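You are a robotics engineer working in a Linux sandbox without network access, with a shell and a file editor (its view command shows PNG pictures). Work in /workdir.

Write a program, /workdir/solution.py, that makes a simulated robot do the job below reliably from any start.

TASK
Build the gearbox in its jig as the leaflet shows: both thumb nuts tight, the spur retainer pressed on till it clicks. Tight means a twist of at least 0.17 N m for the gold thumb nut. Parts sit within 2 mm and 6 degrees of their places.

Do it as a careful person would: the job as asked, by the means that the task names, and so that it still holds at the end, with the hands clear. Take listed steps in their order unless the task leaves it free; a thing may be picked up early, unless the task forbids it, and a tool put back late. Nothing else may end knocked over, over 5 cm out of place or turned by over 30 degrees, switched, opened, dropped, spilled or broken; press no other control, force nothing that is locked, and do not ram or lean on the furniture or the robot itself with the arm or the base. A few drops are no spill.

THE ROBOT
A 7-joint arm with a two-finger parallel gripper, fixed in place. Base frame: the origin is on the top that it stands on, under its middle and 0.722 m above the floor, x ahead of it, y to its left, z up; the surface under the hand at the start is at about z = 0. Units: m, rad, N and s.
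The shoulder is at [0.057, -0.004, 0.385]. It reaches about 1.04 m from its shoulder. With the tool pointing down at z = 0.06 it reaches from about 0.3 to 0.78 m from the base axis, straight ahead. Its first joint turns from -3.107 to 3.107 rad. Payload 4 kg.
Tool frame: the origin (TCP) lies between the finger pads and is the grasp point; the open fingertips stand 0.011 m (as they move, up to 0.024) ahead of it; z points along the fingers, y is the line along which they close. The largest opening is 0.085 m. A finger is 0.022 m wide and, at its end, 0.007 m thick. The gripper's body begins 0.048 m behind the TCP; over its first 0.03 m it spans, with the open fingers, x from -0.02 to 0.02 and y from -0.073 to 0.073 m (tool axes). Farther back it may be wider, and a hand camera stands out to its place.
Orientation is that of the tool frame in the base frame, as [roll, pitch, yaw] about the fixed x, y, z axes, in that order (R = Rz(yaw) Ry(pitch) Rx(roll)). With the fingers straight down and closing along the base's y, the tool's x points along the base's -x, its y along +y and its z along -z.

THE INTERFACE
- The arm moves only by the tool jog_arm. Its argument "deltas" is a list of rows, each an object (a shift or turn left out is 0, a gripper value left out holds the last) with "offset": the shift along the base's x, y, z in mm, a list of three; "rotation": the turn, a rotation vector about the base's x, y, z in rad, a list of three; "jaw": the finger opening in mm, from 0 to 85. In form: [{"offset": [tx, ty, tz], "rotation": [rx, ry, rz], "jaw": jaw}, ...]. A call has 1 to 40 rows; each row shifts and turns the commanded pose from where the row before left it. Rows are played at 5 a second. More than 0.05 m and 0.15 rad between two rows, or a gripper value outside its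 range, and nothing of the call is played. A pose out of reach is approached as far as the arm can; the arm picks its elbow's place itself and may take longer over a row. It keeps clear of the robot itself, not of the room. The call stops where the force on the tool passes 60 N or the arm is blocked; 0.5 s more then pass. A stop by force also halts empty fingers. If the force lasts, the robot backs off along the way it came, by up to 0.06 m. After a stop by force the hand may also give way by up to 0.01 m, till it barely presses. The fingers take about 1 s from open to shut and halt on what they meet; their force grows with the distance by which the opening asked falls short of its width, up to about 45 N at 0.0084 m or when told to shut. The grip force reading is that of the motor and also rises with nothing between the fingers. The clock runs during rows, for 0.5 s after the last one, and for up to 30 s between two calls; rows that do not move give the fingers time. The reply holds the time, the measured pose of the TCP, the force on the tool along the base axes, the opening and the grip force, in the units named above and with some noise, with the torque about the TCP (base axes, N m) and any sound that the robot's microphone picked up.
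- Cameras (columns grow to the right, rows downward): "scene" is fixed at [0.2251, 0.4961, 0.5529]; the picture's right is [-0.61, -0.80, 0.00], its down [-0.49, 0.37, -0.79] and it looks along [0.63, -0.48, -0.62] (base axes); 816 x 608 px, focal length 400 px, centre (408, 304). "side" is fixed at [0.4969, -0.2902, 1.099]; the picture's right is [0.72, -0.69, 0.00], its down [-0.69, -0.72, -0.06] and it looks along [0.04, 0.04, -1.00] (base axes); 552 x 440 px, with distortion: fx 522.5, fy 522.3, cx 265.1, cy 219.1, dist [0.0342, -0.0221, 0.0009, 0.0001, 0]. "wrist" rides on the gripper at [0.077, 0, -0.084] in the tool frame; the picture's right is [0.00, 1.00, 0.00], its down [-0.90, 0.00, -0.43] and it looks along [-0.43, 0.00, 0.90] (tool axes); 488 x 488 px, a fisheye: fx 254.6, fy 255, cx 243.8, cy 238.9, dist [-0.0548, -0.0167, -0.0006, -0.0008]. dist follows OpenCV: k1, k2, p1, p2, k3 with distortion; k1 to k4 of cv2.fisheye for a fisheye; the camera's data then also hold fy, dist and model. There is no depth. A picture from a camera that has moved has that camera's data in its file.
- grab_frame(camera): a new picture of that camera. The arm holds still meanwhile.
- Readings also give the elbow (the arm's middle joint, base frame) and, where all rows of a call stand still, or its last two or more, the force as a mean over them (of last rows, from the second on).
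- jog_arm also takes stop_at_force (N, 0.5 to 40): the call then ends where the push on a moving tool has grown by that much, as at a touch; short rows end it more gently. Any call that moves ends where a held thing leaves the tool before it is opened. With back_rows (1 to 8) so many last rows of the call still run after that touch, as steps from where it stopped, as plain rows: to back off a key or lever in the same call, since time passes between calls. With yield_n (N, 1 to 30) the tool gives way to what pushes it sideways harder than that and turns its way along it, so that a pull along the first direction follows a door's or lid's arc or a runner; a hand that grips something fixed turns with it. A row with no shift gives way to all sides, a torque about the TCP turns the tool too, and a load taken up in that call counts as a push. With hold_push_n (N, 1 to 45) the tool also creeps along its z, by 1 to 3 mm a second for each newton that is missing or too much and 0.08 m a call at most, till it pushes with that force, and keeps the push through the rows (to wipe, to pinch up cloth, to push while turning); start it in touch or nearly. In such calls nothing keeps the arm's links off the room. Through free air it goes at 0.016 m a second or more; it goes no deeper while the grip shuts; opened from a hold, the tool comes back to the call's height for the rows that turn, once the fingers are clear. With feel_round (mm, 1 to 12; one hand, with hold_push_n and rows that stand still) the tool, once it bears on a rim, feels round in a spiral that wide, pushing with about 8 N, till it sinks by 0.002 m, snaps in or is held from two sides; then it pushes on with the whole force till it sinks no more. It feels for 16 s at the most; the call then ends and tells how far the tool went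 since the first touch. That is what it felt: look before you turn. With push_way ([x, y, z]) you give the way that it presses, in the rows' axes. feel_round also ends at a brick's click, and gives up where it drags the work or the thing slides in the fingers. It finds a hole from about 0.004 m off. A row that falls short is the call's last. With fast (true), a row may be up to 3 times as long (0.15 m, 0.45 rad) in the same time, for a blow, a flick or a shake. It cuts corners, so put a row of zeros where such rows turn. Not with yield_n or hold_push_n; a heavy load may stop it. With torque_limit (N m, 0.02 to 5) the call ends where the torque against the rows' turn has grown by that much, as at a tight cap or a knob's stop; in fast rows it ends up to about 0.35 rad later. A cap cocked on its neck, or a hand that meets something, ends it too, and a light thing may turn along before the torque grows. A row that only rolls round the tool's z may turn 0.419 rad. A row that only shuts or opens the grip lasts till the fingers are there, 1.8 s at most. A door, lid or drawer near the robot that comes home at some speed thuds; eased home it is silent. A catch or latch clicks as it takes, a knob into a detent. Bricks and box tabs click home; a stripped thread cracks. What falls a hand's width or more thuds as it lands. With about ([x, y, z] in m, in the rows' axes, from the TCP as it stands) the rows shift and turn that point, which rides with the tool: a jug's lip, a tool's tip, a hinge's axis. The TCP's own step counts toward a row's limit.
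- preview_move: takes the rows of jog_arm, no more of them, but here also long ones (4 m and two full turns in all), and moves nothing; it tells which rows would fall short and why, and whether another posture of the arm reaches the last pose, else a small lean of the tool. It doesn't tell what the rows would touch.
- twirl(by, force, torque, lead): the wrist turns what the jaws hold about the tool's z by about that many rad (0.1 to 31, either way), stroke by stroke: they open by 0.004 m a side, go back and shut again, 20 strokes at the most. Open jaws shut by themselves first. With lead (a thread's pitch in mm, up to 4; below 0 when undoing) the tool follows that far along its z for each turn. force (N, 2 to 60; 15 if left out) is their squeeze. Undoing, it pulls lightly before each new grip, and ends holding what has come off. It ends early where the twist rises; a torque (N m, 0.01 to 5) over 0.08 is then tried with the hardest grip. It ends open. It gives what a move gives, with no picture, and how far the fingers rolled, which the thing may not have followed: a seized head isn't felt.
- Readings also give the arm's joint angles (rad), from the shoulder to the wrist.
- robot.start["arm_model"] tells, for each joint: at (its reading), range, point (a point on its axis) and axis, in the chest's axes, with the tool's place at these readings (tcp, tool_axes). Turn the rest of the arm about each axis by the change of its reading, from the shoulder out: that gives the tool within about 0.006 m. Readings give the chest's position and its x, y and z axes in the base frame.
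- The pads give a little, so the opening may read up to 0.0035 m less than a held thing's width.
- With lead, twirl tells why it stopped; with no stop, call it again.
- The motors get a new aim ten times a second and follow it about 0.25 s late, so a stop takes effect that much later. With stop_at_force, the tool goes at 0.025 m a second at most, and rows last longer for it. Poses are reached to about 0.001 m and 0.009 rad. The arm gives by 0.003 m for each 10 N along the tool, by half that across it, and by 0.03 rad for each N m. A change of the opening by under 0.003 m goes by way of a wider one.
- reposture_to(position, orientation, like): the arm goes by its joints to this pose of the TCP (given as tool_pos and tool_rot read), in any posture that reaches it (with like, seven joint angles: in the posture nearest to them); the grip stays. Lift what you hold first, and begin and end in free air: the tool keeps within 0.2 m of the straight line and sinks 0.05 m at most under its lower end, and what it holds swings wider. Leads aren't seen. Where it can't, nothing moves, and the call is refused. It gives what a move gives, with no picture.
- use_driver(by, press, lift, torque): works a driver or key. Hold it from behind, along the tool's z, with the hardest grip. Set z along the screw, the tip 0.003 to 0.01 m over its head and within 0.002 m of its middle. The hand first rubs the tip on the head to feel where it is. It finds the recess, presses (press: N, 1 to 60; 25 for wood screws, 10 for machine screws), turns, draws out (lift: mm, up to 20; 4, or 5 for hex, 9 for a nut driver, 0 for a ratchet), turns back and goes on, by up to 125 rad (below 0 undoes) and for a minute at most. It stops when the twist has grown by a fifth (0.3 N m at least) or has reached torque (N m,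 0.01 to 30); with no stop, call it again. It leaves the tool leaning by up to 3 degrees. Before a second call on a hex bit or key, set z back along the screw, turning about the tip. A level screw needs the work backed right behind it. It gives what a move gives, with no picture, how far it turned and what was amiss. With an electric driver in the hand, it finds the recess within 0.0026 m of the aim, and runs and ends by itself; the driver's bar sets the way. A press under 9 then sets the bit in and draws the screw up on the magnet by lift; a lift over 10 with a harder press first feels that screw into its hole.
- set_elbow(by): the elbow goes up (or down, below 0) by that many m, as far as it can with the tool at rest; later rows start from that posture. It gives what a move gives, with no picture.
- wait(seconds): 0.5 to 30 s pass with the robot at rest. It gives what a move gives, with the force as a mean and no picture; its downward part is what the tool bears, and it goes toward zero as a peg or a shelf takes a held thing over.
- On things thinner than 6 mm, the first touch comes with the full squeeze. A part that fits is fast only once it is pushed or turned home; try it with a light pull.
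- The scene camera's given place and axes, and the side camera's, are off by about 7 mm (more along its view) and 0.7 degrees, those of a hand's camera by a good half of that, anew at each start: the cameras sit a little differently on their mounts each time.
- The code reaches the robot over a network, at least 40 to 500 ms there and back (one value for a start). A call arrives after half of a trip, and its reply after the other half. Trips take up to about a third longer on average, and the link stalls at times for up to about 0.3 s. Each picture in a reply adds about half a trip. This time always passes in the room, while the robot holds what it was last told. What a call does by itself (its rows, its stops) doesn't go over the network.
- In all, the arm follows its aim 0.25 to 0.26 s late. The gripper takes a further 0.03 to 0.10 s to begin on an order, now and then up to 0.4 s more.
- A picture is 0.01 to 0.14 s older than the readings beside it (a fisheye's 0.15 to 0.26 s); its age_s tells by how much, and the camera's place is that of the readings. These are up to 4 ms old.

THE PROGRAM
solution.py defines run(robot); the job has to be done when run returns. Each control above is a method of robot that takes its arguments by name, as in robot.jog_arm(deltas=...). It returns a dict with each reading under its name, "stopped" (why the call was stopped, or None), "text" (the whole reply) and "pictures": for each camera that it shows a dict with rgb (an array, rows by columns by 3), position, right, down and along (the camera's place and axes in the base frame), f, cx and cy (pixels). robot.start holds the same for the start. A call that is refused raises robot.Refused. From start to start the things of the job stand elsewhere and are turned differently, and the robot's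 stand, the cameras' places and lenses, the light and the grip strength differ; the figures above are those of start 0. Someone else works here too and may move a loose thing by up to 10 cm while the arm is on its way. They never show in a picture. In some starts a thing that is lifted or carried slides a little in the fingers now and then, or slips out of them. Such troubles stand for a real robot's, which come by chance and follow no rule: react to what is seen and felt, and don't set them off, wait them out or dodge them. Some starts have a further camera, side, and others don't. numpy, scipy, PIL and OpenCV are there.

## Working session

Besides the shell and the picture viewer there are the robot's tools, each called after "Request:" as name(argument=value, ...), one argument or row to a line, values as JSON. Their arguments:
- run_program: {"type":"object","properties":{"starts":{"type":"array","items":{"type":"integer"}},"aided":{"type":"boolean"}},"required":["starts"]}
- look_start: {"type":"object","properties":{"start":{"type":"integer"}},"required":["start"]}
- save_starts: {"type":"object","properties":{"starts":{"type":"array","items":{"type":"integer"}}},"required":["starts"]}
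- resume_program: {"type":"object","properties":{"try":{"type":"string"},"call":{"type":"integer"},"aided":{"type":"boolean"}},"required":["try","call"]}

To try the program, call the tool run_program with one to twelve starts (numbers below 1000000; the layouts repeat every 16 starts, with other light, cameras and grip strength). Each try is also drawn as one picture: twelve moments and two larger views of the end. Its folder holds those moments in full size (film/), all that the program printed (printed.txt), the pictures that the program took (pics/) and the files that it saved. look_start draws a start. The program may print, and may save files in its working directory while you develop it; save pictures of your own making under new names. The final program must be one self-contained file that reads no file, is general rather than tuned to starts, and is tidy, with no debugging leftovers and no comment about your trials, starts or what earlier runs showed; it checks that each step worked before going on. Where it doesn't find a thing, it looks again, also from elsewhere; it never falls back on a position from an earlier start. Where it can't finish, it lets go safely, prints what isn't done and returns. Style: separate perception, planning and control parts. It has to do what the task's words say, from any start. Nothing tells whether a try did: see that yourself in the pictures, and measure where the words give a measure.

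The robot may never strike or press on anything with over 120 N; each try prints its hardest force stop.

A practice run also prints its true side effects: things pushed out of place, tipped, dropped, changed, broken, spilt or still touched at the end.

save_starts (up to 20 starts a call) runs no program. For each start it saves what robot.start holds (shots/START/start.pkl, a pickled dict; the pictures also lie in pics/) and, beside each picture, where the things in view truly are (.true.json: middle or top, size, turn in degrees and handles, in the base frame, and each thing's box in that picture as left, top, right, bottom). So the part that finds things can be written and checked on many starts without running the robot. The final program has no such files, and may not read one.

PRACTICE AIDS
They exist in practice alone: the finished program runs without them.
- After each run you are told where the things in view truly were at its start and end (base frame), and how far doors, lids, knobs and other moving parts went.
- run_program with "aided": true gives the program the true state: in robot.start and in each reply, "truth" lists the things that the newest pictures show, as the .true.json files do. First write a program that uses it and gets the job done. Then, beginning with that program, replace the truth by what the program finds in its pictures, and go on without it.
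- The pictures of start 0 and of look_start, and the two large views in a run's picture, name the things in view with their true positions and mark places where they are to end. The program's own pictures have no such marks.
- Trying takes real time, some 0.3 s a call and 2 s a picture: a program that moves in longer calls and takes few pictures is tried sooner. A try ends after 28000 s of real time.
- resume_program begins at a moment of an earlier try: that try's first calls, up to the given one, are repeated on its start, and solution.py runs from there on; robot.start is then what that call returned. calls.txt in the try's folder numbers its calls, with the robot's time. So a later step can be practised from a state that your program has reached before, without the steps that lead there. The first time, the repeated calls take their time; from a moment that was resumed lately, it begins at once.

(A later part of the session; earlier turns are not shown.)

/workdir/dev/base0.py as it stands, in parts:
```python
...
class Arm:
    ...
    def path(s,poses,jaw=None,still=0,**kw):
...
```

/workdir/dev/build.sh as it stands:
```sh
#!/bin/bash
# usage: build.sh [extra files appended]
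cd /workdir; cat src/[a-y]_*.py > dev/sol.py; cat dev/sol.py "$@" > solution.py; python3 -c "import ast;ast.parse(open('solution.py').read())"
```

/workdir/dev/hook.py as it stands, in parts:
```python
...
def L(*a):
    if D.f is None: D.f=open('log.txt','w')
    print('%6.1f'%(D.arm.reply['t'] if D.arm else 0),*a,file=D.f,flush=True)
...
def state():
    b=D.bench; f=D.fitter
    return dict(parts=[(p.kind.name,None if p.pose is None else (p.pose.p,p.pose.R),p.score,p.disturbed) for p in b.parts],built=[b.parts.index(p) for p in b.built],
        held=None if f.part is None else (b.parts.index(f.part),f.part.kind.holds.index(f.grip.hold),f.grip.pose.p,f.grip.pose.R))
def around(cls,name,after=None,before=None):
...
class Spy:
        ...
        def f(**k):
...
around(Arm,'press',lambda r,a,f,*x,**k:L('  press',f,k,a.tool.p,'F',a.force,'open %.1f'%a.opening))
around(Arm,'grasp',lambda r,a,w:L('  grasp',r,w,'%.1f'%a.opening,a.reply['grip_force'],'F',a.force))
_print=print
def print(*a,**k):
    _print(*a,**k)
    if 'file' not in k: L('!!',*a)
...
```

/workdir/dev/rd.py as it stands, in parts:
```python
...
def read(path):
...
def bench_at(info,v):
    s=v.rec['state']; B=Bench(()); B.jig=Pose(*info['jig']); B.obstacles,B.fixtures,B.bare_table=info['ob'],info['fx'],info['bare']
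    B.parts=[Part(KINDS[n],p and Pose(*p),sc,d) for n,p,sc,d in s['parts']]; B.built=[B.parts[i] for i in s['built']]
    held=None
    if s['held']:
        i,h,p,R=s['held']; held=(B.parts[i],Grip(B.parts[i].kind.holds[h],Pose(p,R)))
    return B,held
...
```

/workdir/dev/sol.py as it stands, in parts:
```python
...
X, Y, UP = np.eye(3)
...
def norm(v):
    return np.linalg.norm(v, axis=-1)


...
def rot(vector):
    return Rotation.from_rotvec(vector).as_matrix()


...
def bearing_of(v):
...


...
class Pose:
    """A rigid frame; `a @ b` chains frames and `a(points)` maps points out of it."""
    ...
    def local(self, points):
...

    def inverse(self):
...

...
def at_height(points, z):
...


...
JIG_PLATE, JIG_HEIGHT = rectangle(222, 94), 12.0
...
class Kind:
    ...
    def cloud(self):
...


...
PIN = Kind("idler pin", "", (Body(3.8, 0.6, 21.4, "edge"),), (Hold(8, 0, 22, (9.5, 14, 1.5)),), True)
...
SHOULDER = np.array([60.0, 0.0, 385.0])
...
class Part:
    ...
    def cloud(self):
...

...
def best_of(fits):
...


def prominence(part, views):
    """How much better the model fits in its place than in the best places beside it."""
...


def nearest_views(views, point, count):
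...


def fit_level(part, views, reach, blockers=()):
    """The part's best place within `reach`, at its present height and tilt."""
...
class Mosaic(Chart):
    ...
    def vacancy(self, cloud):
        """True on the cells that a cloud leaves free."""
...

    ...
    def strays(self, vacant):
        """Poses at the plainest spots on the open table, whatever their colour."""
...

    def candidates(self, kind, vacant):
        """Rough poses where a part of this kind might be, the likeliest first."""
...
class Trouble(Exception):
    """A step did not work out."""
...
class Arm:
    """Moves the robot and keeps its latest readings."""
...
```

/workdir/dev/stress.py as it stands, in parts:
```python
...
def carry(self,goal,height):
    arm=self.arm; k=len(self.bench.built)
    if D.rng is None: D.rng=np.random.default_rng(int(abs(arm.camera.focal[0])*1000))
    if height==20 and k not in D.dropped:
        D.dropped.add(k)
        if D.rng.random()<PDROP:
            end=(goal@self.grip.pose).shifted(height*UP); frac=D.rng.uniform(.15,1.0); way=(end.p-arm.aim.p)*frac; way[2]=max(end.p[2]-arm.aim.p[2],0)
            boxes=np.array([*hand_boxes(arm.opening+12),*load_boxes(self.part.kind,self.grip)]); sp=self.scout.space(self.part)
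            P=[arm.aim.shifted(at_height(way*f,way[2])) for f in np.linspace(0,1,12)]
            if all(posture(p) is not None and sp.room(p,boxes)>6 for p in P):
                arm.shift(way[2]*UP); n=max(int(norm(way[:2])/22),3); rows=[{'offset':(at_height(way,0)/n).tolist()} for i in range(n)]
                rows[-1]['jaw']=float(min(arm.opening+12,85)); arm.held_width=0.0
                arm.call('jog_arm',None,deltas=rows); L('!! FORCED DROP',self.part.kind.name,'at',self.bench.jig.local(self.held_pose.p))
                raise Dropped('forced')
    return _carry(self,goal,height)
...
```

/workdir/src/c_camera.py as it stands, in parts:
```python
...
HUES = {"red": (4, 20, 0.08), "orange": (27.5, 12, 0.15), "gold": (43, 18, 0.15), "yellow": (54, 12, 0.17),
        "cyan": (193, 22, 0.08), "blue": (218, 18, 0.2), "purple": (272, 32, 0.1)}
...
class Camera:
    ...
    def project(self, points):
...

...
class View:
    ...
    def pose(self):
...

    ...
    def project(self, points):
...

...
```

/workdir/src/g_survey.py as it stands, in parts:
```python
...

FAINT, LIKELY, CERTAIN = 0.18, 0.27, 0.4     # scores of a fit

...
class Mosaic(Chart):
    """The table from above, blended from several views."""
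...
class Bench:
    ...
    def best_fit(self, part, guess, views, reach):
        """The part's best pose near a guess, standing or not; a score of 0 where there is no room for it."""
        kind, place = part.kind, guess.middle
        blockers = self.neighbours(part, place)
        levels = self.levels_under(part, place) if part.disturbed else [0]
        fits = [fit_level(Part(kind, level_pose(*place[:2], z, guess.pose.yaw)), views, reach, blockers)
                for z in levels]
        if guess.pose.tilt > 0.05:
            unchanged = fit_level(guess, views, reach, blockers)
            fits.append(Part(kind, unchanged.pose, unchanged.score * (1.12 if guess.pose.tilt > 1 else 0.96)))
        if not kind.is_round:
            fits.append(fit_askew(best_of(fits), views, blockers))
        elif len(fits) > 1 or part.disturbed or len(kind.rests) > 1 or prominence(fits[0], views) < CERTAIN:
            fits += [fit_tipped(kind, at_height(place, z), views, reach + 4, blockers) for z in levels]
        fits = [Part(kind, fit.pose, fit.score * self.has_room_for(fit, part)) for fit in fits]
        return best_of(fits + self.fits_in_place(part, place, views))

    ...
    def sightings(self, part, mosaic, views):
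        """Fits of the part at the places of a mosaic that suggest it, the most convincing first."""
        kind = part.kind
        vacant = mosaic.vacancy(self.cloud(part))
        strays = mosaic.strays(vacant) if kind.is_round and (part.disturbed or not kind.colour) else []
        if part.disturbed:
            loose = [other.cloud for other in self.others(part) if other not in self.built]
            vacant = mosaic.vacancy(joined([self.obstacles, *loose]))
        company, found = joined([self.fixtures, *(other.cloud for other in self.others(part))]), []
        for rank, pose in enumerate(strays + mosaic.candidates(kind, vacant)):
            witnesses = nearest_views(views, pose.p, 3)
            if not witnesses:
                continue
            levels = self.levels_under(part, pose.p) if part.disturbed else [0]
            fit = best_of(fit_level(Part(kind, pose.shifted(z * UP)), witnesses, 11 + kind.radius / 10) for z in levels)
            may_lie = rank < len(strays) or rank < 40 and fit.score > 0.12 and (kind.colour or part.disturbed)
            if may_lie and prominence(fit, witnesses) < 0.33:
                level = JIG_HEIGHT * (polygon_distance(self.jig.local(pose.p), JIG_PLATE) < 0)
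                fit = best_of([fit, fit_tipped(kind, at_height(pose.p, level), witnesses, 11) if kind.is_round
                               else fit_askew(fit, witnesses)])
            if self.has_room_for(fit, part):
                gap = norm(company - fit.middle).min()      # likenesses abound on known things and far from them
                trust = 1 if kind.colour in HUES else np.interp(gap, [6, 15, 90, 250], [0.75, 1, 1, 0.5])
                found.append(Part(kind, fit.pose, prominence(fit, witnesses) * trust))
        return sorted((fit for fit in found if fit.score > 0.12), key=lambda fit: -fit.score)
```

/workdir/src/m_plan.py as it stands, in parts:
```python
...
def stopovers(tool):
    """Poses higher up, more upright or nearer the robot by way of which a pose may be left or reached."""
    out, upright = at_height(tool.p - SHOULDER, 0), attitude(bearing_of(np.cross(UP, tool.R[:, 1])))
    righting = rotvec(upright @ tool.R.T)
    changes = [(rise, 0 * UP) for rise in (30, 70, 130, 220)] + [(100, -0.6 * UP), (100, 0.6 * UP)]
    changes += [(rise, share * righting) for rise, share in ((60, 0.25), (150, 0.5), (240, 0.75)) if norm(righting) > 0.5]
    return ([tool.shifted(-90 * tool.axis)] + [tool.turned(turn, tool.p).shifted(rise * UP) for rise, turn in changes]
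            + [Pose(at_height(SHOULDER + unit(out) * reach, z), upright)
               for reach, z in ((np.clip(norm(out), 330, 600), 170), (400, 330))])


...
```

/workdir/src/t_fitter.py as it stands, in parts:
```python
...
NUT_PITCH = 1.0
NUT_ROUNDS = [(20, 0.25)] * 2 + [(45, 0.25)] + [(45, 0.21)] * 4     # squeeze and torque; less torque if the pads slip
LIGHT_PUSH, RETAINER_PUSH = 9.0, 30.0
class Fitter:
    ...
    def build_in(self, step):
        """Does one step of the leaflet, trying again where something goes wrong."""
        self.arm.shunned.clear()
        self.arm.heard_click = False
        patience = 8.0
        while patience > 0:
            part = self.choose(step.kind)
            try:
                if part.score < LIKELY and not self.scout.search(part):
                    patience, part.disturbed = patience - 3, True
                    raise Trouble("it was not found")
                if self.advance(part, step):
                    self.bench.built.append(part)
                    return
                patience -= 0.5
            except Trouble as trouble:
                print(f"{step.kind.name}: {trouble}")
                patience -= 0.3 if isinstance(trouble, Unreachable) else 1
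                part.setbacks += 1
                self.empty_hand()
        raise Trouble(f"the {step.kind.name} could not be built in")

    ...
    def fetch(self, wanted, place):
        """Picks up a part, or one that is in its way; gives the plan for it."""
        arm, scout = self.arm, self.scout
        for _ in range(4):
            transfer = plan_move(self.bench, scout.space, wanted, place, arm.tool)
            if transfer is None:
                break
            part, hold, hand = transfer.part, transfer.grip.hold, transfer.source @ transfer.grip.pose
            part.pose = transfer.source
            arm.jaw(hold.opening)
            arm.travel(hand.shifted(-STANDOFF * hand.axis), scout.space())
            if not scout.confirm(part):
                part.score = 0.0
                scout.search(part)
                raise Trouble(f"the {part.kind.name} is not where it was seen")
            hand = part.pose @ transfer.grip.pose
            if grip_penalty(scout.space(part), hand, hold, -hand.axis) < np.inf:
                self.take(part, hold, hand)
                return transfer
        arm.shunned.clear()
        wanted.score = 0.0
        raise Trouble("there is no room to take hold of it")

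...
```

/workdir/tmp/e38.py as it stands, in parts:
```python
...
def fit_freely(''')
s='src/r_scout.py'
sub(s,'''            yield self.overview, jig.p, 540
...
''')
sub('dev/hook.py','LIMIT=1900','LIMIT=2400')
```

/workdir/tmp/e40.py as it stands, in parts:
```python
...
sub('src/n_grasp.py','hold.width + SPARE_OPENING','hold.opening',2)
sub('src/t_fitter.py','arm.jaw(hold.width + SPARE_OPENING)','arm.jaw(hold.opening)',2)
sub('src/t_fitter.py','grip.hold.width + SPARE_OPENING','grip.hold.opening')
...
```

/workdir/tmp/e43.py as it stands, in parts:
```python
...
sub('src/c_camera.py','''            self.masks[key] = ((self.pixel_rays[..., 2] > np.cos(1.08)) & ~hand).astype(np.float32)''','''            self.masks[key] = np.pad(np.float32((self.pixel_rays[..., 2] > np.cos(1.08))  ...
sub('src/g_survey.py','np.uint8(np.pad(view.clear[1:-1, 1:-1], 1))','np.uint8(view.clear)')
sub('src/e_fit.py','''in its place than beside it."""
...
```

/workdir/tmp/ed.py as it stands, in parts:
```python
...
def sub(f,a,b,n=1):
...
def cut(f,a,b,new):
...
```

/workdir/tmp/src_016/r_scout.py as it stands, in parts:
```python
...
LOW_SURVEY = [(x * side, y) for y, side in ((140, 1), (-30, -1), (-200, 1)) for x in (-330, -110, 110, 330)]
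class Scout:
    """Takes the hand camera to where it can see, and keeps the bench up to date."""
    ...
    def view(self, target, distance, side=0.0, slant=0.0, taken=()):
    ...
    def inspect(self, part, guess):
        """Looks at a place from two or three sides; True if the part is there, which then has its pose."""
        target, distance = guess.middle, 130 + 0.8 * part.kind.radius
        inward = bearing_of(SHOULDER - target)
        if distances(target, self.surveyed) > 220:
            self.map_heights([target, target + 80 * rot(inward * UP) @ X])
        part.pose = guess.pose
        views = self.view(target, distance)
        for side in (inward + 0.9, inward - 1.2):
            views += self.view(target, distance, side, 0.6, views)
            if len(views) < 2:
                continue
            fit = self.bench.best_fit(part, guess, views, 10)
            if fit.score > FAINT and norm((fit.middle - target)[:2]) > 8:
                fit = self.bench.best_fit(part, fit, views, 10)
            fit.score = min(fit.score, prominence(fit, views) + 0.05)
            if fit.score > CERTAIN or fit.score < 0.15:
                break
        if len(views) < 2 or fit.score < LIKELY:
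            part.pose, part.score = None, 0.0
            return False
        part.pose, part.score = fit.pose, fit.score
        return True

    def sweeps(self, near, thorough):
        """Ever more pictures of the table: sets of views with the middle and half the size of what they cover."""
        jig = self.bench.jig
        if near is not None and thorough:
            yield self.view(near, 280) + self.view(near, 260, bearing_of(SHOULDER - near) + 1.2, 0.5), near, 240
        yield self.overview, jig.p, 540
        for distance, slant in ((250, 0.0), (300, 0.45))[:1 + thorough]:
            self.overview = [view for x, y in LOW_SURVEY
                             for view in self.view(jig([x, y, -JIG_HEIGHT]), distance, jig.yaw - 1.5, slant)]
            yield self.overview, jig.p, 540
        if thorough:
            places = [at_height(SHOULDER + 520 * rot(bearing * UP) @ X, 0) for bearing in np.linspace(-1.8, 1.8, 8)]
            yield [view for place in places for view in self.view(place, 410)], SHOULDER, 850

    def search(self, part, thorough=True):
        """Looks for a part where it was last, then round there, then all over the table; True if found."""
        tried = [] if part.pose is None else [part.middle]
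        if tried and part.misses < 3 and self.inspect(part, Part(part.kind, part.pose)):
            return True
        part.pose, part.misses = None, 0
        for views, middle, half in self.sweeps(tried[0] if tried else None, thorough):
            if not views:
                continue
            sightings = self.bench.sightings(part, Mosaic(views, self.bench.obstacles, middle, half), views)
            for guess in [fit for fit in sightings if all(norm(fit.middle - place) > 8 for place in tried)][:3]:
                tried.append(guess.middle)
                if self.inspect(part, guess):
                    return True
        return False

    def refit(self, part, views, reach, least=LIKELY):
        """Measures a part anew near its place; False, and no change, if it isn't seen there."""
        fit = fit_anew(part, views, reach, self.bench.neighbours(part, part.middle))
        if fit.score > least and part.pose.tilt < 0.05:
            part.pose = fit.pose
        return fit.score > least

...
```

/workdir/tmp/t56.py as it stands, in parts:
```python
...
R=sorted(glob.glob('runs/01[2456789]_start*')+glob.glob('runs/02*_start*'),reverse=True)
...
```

```bash
cd /workdir && cat tmp/t56.py; echo ------; cat tmp/t70.py; echo ------; cat dev/mock.py; echo -----; cat dev/rd.py
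```

```text
# survey test over logged runs: python3 tmp/t56.py half
import sys; sys.path.insert(0,'/workdir/dev')
from rd import *
import sol
cv2.setNumThreads(1)
R=sorted(glob.glob('runs/01[2456789]_start*')+glob.glob('runs/02*_start*'),reverse=True)
if len(sys.argv)>2: R=[r for r in R if any(r.startswith('runs/'+a) for a in sys.argv[2:])]
for r in R[int(sys.argv[1])::2]:
    info,V=read(r); jig=Pose(*info['jig']); t0=time.time()
    S=[v for v in V if v.tag.startswith('stereo')][::2]+[v for v in V if v.tag.startswith('calib')]
    TT=[t for v in S for t in v.rec['truth'] or []]
    if not TT: continue
    B=Bench((COVER,SPUR,SLIPPER,BLUE_BEARING,BLUE_BEARING,RED_BEARING,RED_BEARING,RETAINER,NUT,NUT,DIFF,SHAFT,CASE,IDLER,PIN))
    B.obstacles=info['ob']; M=Mosaic(S,B.obstacles,jig.p,540); rack=find_rack(M,S,jig); B.fixtures=joined([rack,jig(JIG_CLOUD)]); o=[]
    for part in B.parts:
        kind=part.kind; T=[np.array(t['centre'])*1000 for t in TT if t['name']==kind.name] or [np.zeros(3)]
        F=B.sightings(part,M,S); ok=[min(norm((f.pose(kind.height/2*UP)-c)[:2]) for c in T)<12 for f in F]
        if F: part.pose=F[0].pose
        if not F or not ok[0] or F[0].score<.27 or any(f.score>F[0].score-.1 for f,k in zip(F,ok) if not k):
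            o.append(kind.name.split()[-2][:3]+kind.name.split()[-1][:2]+' '+' '.join('%d%s%s'%(f.score*100,'t' if f.pose.tilt>.01 else '','' if k else 'x') for f,k in zip(F[:3],ok)))
    print(r[5:],'rack',jig.local(rack.mean(0))[:2].round() if len(rack) else None,'|'.join(o),'%.0fs'%(time.time()-t0),flush=True)
------
# prominence of logged inspections
import sys,re,collections; sys.path.insert(0,'/workdir/dev')
from rd import *
cv2.setNumThreads(1)
D=collections.defaultdict(list)
for r in sorted(glob.glob('runs/01[456]_start*')):
    info,V=read(r); prev=-1; seen=set()
    for l in open(r+'/log.txt'):
        if ' inspect #' not in l: continue
        n=int(re.search(r'#(\d+)',l).group(1))
        m=re.search(r'inspect #\d+ (.*?) True .*\| .* s(-?[\d.]+) at \[(.*?)\] tilt (\d+) ERR \[(.*?)\] ttilt (\d+)',l)
        if m and n+1<len(V):
            W=[v for v in V[max(prev+1,n-2):n+1] if v.tag.startswith('inspect')]; c=np.array(m.group(3).split(),float); e=np.array(m.group(5).split(),float)
            B,_=bench_at(info,V[n+1]); P=[p for p in B.others() if p.kind.name==m.group(1) and norm(p.pose(p.kind.height/2*UP)-c)<1]; key=(m.group(1),tuple((c/15).round()))
            if P and key not in seen:
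                seen.add(key); p=P[0]; p.score=Probes(p,W,freedoms_of([X,Y]),0,B.neighbours(p,p.middle)).rate(np.zeros((1,2)))[0]-(0 if p.pose.tilt<.01 else .02 if min(abs(p.pose.tilt-t) for t in p.kind.rests)<.001 else .06)
                D[m.group(1),bool(np.hypot(*e[:2])<5)].append((round(prominence(p,W),2).item(),float(m.group(2))))
        prev=n
for k in sorted(D): v=sorted(D[k]); print(k,len(v),v[:6] if k[1] else v[-12:],v[len(v)//2])
------
# kinematic mock: python3 dev/mock.py [drop probability] [seed] [layouts...]
import sys; sys.path.insert(0,'/workdir/dev')
from data import *
import sol
from scipy.spatial import Delaunay
W=pickle.load(open('/workdir/tmp/worlds.pkl','rb'))
PD=float(sys.argv[1]) if len(sys.argv)>1 else 0; rng=np.random.default_rng(int(sys.argv[2]) if len(sys.argv)>2 else 0)
class Robot:
    class Refused(Exception): pass
    def __init__(s,start): s.start=start; s.tool=None; s.open=85.; s.held=None; s.t=0; s.roll=0; s.log=[]; s.n=0
    def reply(s,stopped=None,text=''):
        q=posture(s.tool); s.q=s.q if q is None else q; s.n+=1
        if q is None: s.log.append('NOPOSTURE')
        return dict(tool_pos=s.tool.p/1000,tool_rot=Rotation.from_matrix(s.tool.R).as_euler('xyz'),force=[0,0,0],opening=s.open/1000,stopped=stopped,text=text or stopped or '',**{'joint angles':s.q})
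    def wait(s,seconds): return s.reply()
    def grab_frame(s,camera): return s.start
    def twirl(s,**k):
        s.roll+=1; s.open=32; s.tool=s.tool.turned(.3*UP,s.tool.p) if posture(s.tool.turned(.3*UP,s.tool.p)) is not None else s.tool
        n=min((p for p in B.parts if p.kind is NUT),key=lambda p:norm(p.true.p-s.tool.p)); n.true=Pose(at_height(n.true.p,max(48,n.true.p[2]-2)),n.true.R)
        return s.reply(None,'stopped: rose to the torque' if s.roll%3==0 else '')
    def reposture_to(s,position,orientation,like):
        old=s.tool; s.tool=Pose(np.array(position)*1000,Rotation.from_euler('xyz',orientation).as_matrix())
        if s.held and rng.random()<PD:
            p=s.held[0]; k=p.kind; tilt=rng.choice([0,*k.rests]) if k.is_round else 0
            for i in range(200):
                c=old.p+(s.tool.p-old.p)*rng.random()+rng.normal(size=3)*(15+i/3); on=polygon_distance(B.jig.local(c),JIG_PLATE)<0
                f=resting(k,at_height(c,12*on),rng.random()*6.28,tilt)
                if distances(f.cloud[f.cloud[:,2]>12*on+3],B.cloud(p)).min()>2.5: break
            p.true=f.pose; s.held=None; s.open=0; s.log.append('DROP %s t%.0f %s'%(k.name,np.degrees(tilt),B.jig.local(c)[:2].round())); return s.reply('the held thing left the tool')
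        return s.reply()
    def jog_arm(s,deltas,stop_at_force=None,hold_push_n=None,**k):
        assert 1<=len(deltas)<=40
        for d in deltas:
            assert norm(d.get('offset',[0]*3))<=50 and norm(d.get('rotation',[0]*3))<=.15
            s.tool=Pose(s.tool.p+d.get('offset',0),rot(d.get('rotation',[0,0,0]))@s.tool.R)
            if 'jaw' in d:
                if s.held:
                    p=s.held[0]; p.true=s.tool@s.held[1]; s.held=None
                    if p.kind.reversible and p.true.tilt>3: p.true=p.true@overturned(p.kind)
                s.open=d['jaw']
                if not s.open:
                    for p in B.parts:
                        for h in p.kind.holds:
                            g=Grip(h,p.true.inverse()@s.tool)
                            if p not in B.built and contact_length(g)>2 and abs(g.pose.local(h.x*X)[1])<2 and abs(A.opening-h.width-10)<2: s.held=(p,s.tool.inverse()@p.true); s.open=h.width; g.lean>.01 and s.log.append('%s lean%.0f/%.0f w%d'%(p.kind.name,np.degrees(g.lean),180-np.degrees(s.tool.tilt),h.width))
            if s.held and stop_at_force:
                p=s.held[0]; P=s.tool@s.held[1]; st=STEPS[len(B.built)]
                floor=12+st.z+st.proud if norm((P.p-B.place_of(st).p)[:2])<3 else 0
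                low=P(p.kind.cloud)[:,2].min()
                if low<floor: s.tool=s.tool.shifted((floor-low)*UP); return s.reply('touch')
            elif stop_at_force and s.open<16:
                p=min((p for p in B.parts if p not in B.built),key=lambda p:norm(p.true.p-s.tool.p)); st=STEPS[len(B.built)]; tip=s.tool(tip_reach(s.open)*UP)
                floor=12+st.z+p.kind.height
                if st.proud and tip[2]<floor: s.tool=s.tool.shifted((floor-tip[2])*UP); p.true=Pose(at_height(p.true.p,12+st.z),p.true.R); return s.reply('touch')
        return s.reply(None,'click' if hold_push_n else '')
def near(kind,pose,r): return [Part(kind,p.true,.6) for p in B.parts if p.kind is kind and norm((p.true(kind.middle)-pose(kind.middle))[:2])<r]
sol.fit_level=lambda part,v,r,b=():([Part(part.kind,part.pose.shifted(at_height(f.middle-part.middle,0)),.6) for f in near(part.kind,part.pose,r)] or [Part(part.kind,part.pose)])[0]
sol.fit_held=lambda p,v,*a:p
sol.fit_anew=sol.fit_level
def fg(s,n,v):
    for part,step in zip(s.built,STEPS): part.pose=s.place_of(step)
    return True
Bench.fit_gearbox=fg
Bench.fit_place=lambda s,st,v:s.place_of(st)
sol.prominence=lambda p,v:p.score
sol.fit_askew=lambda p,*a:p
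sol.Mosaic=lambda *a:None
Bench.best_fit=lambda s,p,g,v,r:(near(p.kind,g.pose,r) or [Part(p.kind,g.pose)])[0]
Bench.sightings=lambda s,p,m,v:[Part(p.kind,p.true,.5)]
sol.print=lambda *a:R.log.append('!! '+a[0]) if 'slipped' not in a[0] else 0
def mapb(self):
    global B,A; B=self.bench; A=self.arm; B.obstacles=w['ob']; B.fixtures=w['fx']; B.gearbox=B.jig=jig=Pose(*w['jig']); self.floor=0
    B.parts=[Part(KINDS[n],Pose(p,R),.5) for n,p,R in w['parts']]; self.overview=[1]; self.surveyed=[jig.p]
    for p in B.parts: p.true=p.pose
    g=Chart(jig.p,500,12).xy.reshape(-1,2); B.bare_table=at_height(g[Delaunay(np.array([p.pose.p[:2] for p in B.parts]+[[0,0]])).find_simplex(g)>=0],0)
    R.tool=Pose(jig.p+180*UP,attitude(bearing_of(jig.p-SHOULDER))); A.call('wait',seconds=1)
Scout.map_bench=mapb; Scout.map_heights=lambda *a:0
for s,w in W.items():
    if sys.argv[3:] and str(s) not in sys.argv[3:]: continue
    R=Robot(pickle.load(open('/workdir/shots/0/start.pkl','rb'))); t0=time.time(); sol.run(R)
    print(s,'%.0fs %d calls'%(time.time()-t0,R.n),' | '.join(R.log),flush=True)
-----
import sys; sys.path.insert(0,'/workdir/dev')
from data import *
def read(path):
    f=open(path+'/shots.pkl','rb'); R=[]
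    while True:
        try: R.append(pickle.load(f))
        except Exception: break
    cam=Camera(R[0]['pic']); M=[r for r in R if 'mount' in r]; info=M[-1] if M else {}; info['start']=R[0]['start']
    if M: cam.remount(Pose(*info['mount']))
    V=[]
    for r in R:
        if 'png' in r:
            v=View(cam,cv2.imdecode(r['png'],1),Pose(r['p'],r['R']),r['opening']); v.rec=r; v.tag=r['tag']; v.n=r['n']; V.append(v)
    return info,V
def bench_at(info,v):
    s=v.rec['state']; B=Bench(()); B.jig=Pose(*info['jig']); B.obstacles,B.fixtures,B.bare_table=info['ob'],info['fx'],info['bare']
    B.parts=[Part(KINDS[n],p and Pose(*p),sc,d) for n,p,sc,d in s['parts']]; B.built=[B.parts[i] for i in s['built']]
    held=None
    if s['held']:
        i,h,p,R=s['held']; held=(B.parts[i],Grip(B.parts[i].kind.holds[h],Pose(p,R)))
    return B,held
def truth_of(v,part):
    c=part.pose(part.kind.height/2*UP); T=[t for t in v.rec['truth'] or [] if t['name']==part.kind.name]
    return min(T,key=lambda t:norm(np.array(t['centre'])*1000-c)) if T else None
```

```bash
cd /workdir && cat > tmp/e44.py <<'EOF'
from ed import *
sub('src/r_scout.py','prominence(fit, views) + 0.05)','prominence(fit, views) + 0.11)')
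sub('src/g_survey.py','''len(kind.rests) > 1 or prominence(fits[0], views) < CERTAIN:''','''len(kind.rests) > 1 or prominence(fits[0], views) < PLAIN:''')
sub('src/g_survey.py','prominence(fit, witnesses) < 0.33:','prominence(fit, witnesses) < PLAIN:')
sub('src/g_survey.py','FAINT, LIKELY, CERTAIN = 0.18, 0.27, 0.4     # scores of a fit','FAINT, LIKELY, PLAIN, CERTAIN = 0.18, 0.27, 0.33, 0.4      # scores of a fit')
cut('src/r_scout.py','    def search(self, part, thorough=True):','    def refit(','''    def search(self, part, thorough=True):
        """Looks for a part where it was last, then round there, then all over the table; True if found."""
        tried, doubtful = [] if part.pose is None else [part.middle], [Part(part.kind)]
        if tried and part.misses < 3 and self.inspect(part, Part(part.kind, part.pose)):
            return True
        part.pose, part.misses = None, 0
        for count, (views, middle, half) in enumerate(self.sweeps(tried[0] if tried else None, thorough)):
            sightings = self.bench.sightings(part, Mosaic(views, self.bench.obstacles, middle, half), views)
            for guess in [fit for fit in sightings if all(norm(fit.middle - place) > 8 for place in tried)][:3]:
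                tried.append(guess.middle)
                if self.inspect(part, guess) and (part.kind.colour in HUES or part.score > CERTAIN):
                    return True
                doubtful.append(Part(part.kind, part.pose, part.score))
                part.pose = None
            if count >= 2 and best_of(doubtful).score:
                break
        part.pose, part.score = best_of(doubtful).pose, best_of(doubtful).score
        return part.pose is not None

''')
cut('src/r_scout.py','    def sweeps(self, near, thorough):','    def search(','''    def sweeps(self, near, thorough):
        """Ever more pictures of the table: sets of views with the middle and half the size of what they cover."""
        jig = self.bench.jig
        if near is not None and thorough:
            views = self.view(near, 280) + self.view(near, 260, bearing_of(SHOULDER - near) + 1.2, 0.5)
            yield views or self.overview, near, 240
        yield self.overview, jig.p, 540
        for distance, slant in ((250, 0.0), (300, 0.45))[:1 + thorough]:
            self.renew_overview([jig([x, y, -JIG_HEIGHT]) for x, y in LOW_SURVEY], distance, slant)
            yield self.overview, jig.p, 540
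        if thorough:
            places = [at_height(SHOULDER + 520 * rot(bearing * UP) @ X, 0) for bearing in np.linspace(-1.8, 1.8, 8)]
            yield [view for place in places for view in self.view(place, 410)] or self.overview, SHOULDER, 850

    def renew_overview(self, places, distance, slant):
        side = self.bench.jig.yaw - 1.5
        self.overview = [view for place in places for view in self.view(place, distance, side, slant)] or self.overview

''')
sub('src/t_fitter.py','''        wanted.score = 0.0
        raise Trouble("there is no room''','''        wanted.score, wanted.misses = 0.0, wanted.misses + 1
        raise Trouble("there is no room''')
sub('src/t_fitter.py','patience = 8.0','patience = 12.0')
sub('src/t_fitter.py','NUT_ROUNDS = [(20, 0.25)] * 2 + [(45, 0.25)] + [(45, 0.21)] * 4     # squeeze and torque; less torque if the pads slip',
'''# Squeeze and torque for each round of strokes; less torque once the pads are found to slip.
NUT_ROUNDS = [(20, 0.25)] * 2 + [(45, 0.25)] + [(45, 0.21)] * 2 + [(45, 0.19)] * 2''')
sub('dev/hook.py',"L('  grasp',r,w,","L('  grasp',r,w.width,w.loose,")
sub('dev/hook.py',"f.part.kind.holds.index(f.grip.hold)","0 if f.grip.hold.loose else f.part.kind.holds.index(f.grip.hold)")
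sub('dev/stress.py',"int(abs(arm.camera.focal[0])*1000)","int(arm.robot.start['pictures']['wrist']['rgb'].astype(np.int64).sum())")
sub('dev/mock.py',"""                if not s.open:
""","""                if not s.open and s.hold is not None and s.hold.loose:
                    p=min((p for p in B.parts if p not in B.built),key=lambda p:norm(p.true(p.kind.middle)-s.tool(20*UP))); s.held=(p,s.tool.inverse()@p.true); s.open=s.hold.width; s.log.append('PINCH '+p.kind.name)
                elif not s.open:
""")
sub('dev/mock.py',"s.roll=0; s.log=[]","s.roll=0; s.hold=None; s.log=[]")
sub('dev/mock.py',"Scout.map_bench=mapb;","""_g=Arm.grasp
def gr(a,h):
    R.hold=h; r=_g(a,h); R.hold=None; return r
Arm.grasp=gr
Scout.map_bench=mapb;""")
sub('tmp/t56.py',"S=[v for v in V if v.tag.startswith('stereo')][::2]+[v for v in V if v.tag.startswith('calib')]","nc=max(v.n for v in V if v.tag.startswith('calib')); S=[v for v in V[:nc] if v.tag.startswith(('stereo','map_h'))][::2]+[v for v in V if v.tag.startswith('calib')]")
EOF
cd tmp && python3 e44.py && cd .. && dev/build.sh && awk 'length>120{print FILENAME": "FNR}' src/* ; (timeout 550 python3 tmp/t56.py 0 015 016 > tmp/o0.txt 2>&1 & timeout 550 python3 tmp/t56.py 1 015 016 > tmp/o1.txt 2>&1; wait); cat tmp/o0.txt tmp/o1.txt
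```

```text
src/m_plan.py: 106
Traceback (most recent call last):
  File "/workdir/tmp/t56.py", line 17, in <module>
    F=B.sightings(part,M,S); ok=[min(norm((f.pose(kind.height/2*UP)-c)[:2]) for c in T)<12 for f in F]
  File "/workdir/dev/sol.py", line 1083, in sightings
    level = JIG_HEIGHT * (polygon_distance(self.jig.local(pose.p), JIG_PLATE) < 0)
                                           ^^^^^^^^^^^^^^
AttributeError: 'NoneType' object has no attribute 'local'
Traceback (most recent call last):
  File "/workdir/tmp/t56.py", line 17, in <module>
    F=B.sightings(part,M,S); ok=[min(norm((f.pose(kind.height/2*UP)-c)[:2]) for c in T)<12 for f in F]
  File "/workdir/dev/sol.py", line 1083, in sightings
    level = JIG_HEIGHT * (polygon_distance(self.jig.local(pose.p), JIG_PLATE) < 0)
                                           ^^^^^^^^^^^^^^
AttributeError: 'NoneType' object has no attribute 'local'
```

```bash
cd /workdir && sed -i 's/B.obstacles=info\[.ob.\]; M=Mosaic/B.jig=B.gearbox=jig; B.obstacles=info["ob"]; M=Mosaic/' tmp/t56.py && (timeout 570 python3 tmp/t56.py 0 015 016 > tmp/o0.txt 2>&1 & timeout 570 python3 tmp/t56.py 1 015 016 > tmp/o1.txt 2>&1; wait); cat tmp/o0.txt tmp/o1.txt
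```

```text
016_start47 rack [199. 127.]  68s
016_start44 rack [200. 127.]  67s
016_start41 rack [197. 126.]  69s
016_start39 rack [200. 128.]  63s
016_start37 rack [198. 128.]  65s
016_start34 rack [199. 127.] redbe 26|difge 23 14tx 79s
015_start7 rack [200. 127.]  56s
015_start28 rack [200. 127.]  61s
016_start45 rack [198. 127.]  60s
016_start42 rack [198. 126.]  73s
016_start40 rack [200. 129.] idlpi 18 18 15x 61s
016_start38 rack [199. 126.]  64s
016_start36 rack [199. 127.] blube 26 65s
016_start33 rack [198. 127.] idlpi 20 12x 12x 67s
015_start31 rack [199. 127.]  61s
015_start27 rack [200. 127.] redbe 25|idlpi 12x 12x 72s
```

```bash
cd /workdir && grep -n "idler pin" runs/015_start27/log.txt | head; cat > tmp/t71.py <<'EOF'
import sys; sys.path.insert(0,'/workdir/dev')
from rd import *
r=sys.argv[1]
info,V=read(r); jig=Pose(*info['jig'])
nc=max(v.n for v in V if v.tag.startswith('calib')); S=[v for v in V[:nc] if v.tag.startswith(('stereo','map_h'))][::2]+[v for v in V if v.tag.startswith('calib')]
B,_=bench_at(info,V[nc+1]); B.gearbox=B.jig
t=[t for v in S for t in v.rec['truth'] or [] if t['name']==PIN.name][0]; c=np.array(t['centre'])*1000; print(c,t['tilt'],jig.local(c))
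M=Mosaic(S,B.obstacles,jig.p,540); part=[p for p in B.parts if p.kind is PIN][0]; part.pose=None
vac=M.vacancy(B.cloud(part)); C=M.strays(vac)+M.candidates(PIN,vac); print([(i,norm((p.p-c)[:2]).round(1)) for i,p in enumerate(C) if norm((p.p-c)[:2])<20])
W=nearest_views(S,c,3); f=fit_level(Part(PIN,Pose(at_height(c,0))),W,4); print(f.score,prominence(f,W),f.middle-c,[norm(v.pose.p-c).round() for v in W])
print([(round(f.score,2),(f.middle-c).round()) for f in B.sightings(part,M,S)])
EOF
python3 tmp/t71.py runs/015_start27
```

```text
8: 211.4  inspect #31 idler pin False guess [ 698.9 -316.    11. ] 0.00 | idler pin s-0.23 at [ 707.7 -320.2   10.7] tilt 0 ERR [-151.3   65.8   -0.3] ttilt 0
9: 231.8  inspect #33 idler pin True guess [ 858.5 -386.3   11. ] 0.25 | idler pin s0.40 at [ 859.3 -385.4   10.7] tilt 0 ERR [ 0.3  0.6 -0.3] ttilt 0
33: 358.9 ===== 3 idler pin call 191 cpu 97
35: 366.8   refit #44 confirm True idler pin s0.49 at [ 860.8 -384.3   10.7] tilt 0 ERR [ 1.8  1.7 -0.3] ttilt 0
40: 405.8   refit #46 check_seated True idler pin s0.55 at [ 621.8 -203.1   31.7] tilt 0 ERR [ 0.8  0.9 -0.3] ttilt 0
[ 859. -386.   11.] 0 [289.2   40.97  -1.  ]
[(1, np.float64(9.4)), (14, np.float64(9.4))]
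0.5011066851431918 0.08448114052368738 [-0.39 -0.43  0.  ] [np.float64(320.0), np.float64(399.0), np.float64(434.0)]
[(np.float64(0.15), array([-124.,   88.,    0.])), (np.float64(0.15), array([-124.,   89.,    0.])), (np.float64(0.15), array([-124.,   89.,    0.])), (np.float64(0.13), array([-467.,  548.,    0.])), (np.float64(0.12), array([-444.,  199.,    0.]))]
```

```bash
cd /workdir && cat >> tmp/t71.py <<'EOF'
ims=[]
for v in W+[V[32],V[33]]:
    p=v.project(c); ims.append(cv2.resize(cv2.getRectSubPix(v.rgb,(100,100),tuple(map(float,p))),None,fx=3,fy=3,interpolation=cv2.INTER_CUBIC))
cv2.imwrite('tmp/a.png',np.hstack(ims)[...,::-1])
W=[V[32],V[33]]; f=fit_level(Part(PIN,Pose(at_height(c,0))),W,4); print(f.score,prominence(f,W))
EOF
python3 tmp/t71.py runs/015_start27 | tail -1
```

```text
0.44330968546152894 0.2941446228416927
```

View /workdir/tmp/a.png

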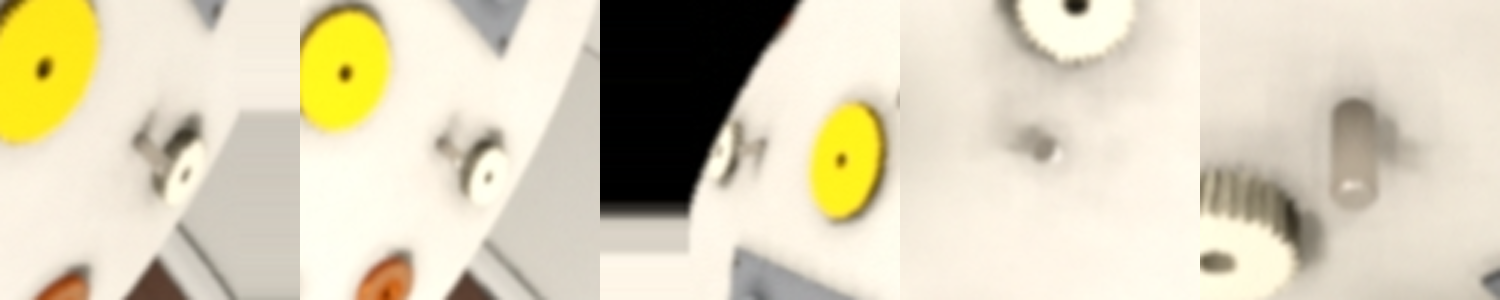

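```bash
cd /workdir && cat > tmp/e45.py <<'EOF'
from ed import *
sub('src/r_scout.py','''            for guess in [fit for fit in sightings if all(norm(fit.middle - place) > 8 for place in tried)][:3]:
''','''            untried = (fit for fit in sightings if all(norm(fit.middle - place) > 8 for place in tried))
            for guess in itertools.islice(untried, 3):
''')
sub('src/g_survey.py','if fit.score > 0.12), key','if fit.score > 0.08), key')
sub('src/m_plan.py','''    changes += [(rise, share * righting) for rise, share in ((60, 0.25), (150, 0.5), (240, 0.75)) if norm(righting) > 0.5]
''','''    if norm(righting) > 0.5:
        changes += [(rise, share * righting) for rise, share in ((60, 0.25), (150, 0.5), (240, 0.75))]
''')
EOF
cd tmp && python3 e45.py && cd .. && dev/build.sh && (timeout 570 python3 dev/mock.py 0 0 0 1 2 3 4 5 6 7 > tmp/o0.txt 2>&1 & timeout 570 python3 dev/mock.py 0.15 3 8 9 10 11 12 13 14 15 > tmp/o1.txt 2>&1; wait); cat tmp/o0.txt tmp/o1.txt
```

```text
0 16s 402 calls differential gear lean10/10 w12 | top shaft lean20/20 w8 | gold thumb nut lean55/55 w22 | yellow spur gear lean10/10 w53 | !! The gearbox is built.
1 12s 377 calls differential gear lean10/10 w12 | small red bearing lean10/10 w22 | yellow spur gear lean20/20 w53 | spur retainer lean40/40 w16 | !! The gearbox is built.
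2 13s 419 calls differential gear lean30/30 w12 | top shaft lean10/10 w8 | gold thumb nut lean10/10 w22 | slipper plate lean50/50 w38 | !! The gearbox is built.
3 13s 400 calls idler gear lean10/10 w31 | top shaft lean30/30 w8 | yellow spur gear lean20/20 w53 | !! The gearbox is built.
5 12s 395 calls differential gear lean10/10 w12 | gold thumb nut lean20/20 w22 | slipper plate lean40/40 w38 | yellow spur gear lean20/20 w53 | !! The gearbox is built.
6 12s 389 calls idler pin lean30/30 w8 | idler gear lean20/20 w31 | differential gear lean30/30 w12 | gearbox cover lean10/10 w59 | slipper plate lean10/10 w38 | !! The gearbox is built.
7 12s 377 calls top shaft lean10/10 w8 | gearbox cover lean10/10 w59 | yellow spur gear lean20/20 w53 | !! The gearbox is built.
9 36s 500 calls DROP gearbox case t0 [ 2. 12.] | DROP small red bearing t0 [-137.   25.] | idler pin lean10/10 w8 | idler gear lean30/30 w31 | differential gear lean10/10 w12 | top shaft lean100/21 w8 | top shaft lean40/59 w8 | DROP gearbox cover t0 [-191.   90.] | gold thumb nut lean30/30 w22 | large blue bearing lean20/20 w28 | slipper plate lean20/20 w38 | yellow spur gear lean10/10 w53 | !! The gearbox is built.
10 40s 645 calls DROP large blue bearing t90 [-163.   64.] | large blue bearing lean55/35 w28 | DROP large blue bearing t0 [  0. -41.] | idler gear lean10/10 w31 | differential gear lean10/10 w12 | DROP differential gear t24 [ 38. -46.] | differential gear lean10/32 w12 | DROP gearbox cover t0 [101. -46.] | gearbox cover lean10/10 w59 | !! gearbox cover: there is no clear way for the arm | !! gearbox cover: there is no clear way for the arm | !! gearbox cover: there is no clear way for the arm | !! gearbox cover: there is no clear way for the arm | !! gearbox cover: there is no clear way for the arm |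 gearbox cover lean30/30 w59 | DROP gearbox cover t0 [  82. -122.] | gearbox cover lean30/30 w59 | gold thumb nut lean10/10 w22 | DROP spur retainer t90 [-166.   -3.] | spur retainer lean70/20 w16 | spur retainer lean30/60 w16 | DROP spur retainer t0 [-210.   62.] | !! The gearbox is built.
11 17s 465 calls idler pin lean30/30 w8 | idler gear lean40/40 w31 | differential gear lean20/11 w12 | gold thumb nut lean20/20 w22 | DROP large blue bearing t90 [-208.   18.] | large blue bearing lean125/35 w28 | slipper plate lean40/40 w38 | yellow spur gear lean20/20 w53 | !! The gearbox is built.
13 22s 536 calls DROP large blue bearing t0 [-28. -44.] | DROP idler pin t0 [ 20. -43.] | idler gear lean10/10 w31 | differential gear lean20/20 w12 | gold thumb nut lean20/20 w22 | DROP gold thumb nut t0 [ 241. -111.] | gold thumb nut lean30/30 w22 | DROP gold thumb nut t0 [-197.  -67.] | DROP gold thumb nut t0 [69. 42.] | DROP slipper plate t0 [ -55. -191.] | DROP yellow spur gear t0 [235.  39.] | !! The gearbox is built.
14 46s 659 calls DROP gearbox case t0 [-1.  5.] | DROP large blue bearing t90 [77. 44.] | large blue bearing lean80/14 w28 | DROP large blue bearing t0 [-203.  -74.] | DROP idler pin t0 [   3. -109.] | differential gear lean20/20 w12 | DROP differential gear t0 [12. 91.] | DROP gold thumb nut t90 [-98. -11.] | PINCH gold thumb nut | gold thumb nut lean60/30 w22 | DROP gold thumb nut t180 [  21. -292.] | gold thumb nut lean120/60 w22 | DROP gold thumb nut t90 [   4. -250.] | gold thumb nut lean60/30 w22 | large blue bearing lean55/35 w28 | slipper plate lean40/40 w38 | yellow spur gear lean10/10 w53 | !! The gearbox is built.
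```

```bash
cd /workdir && cp -r src tmp/src_017 && dev/build.sh dev/hook.py
```

```text
(no output)
```

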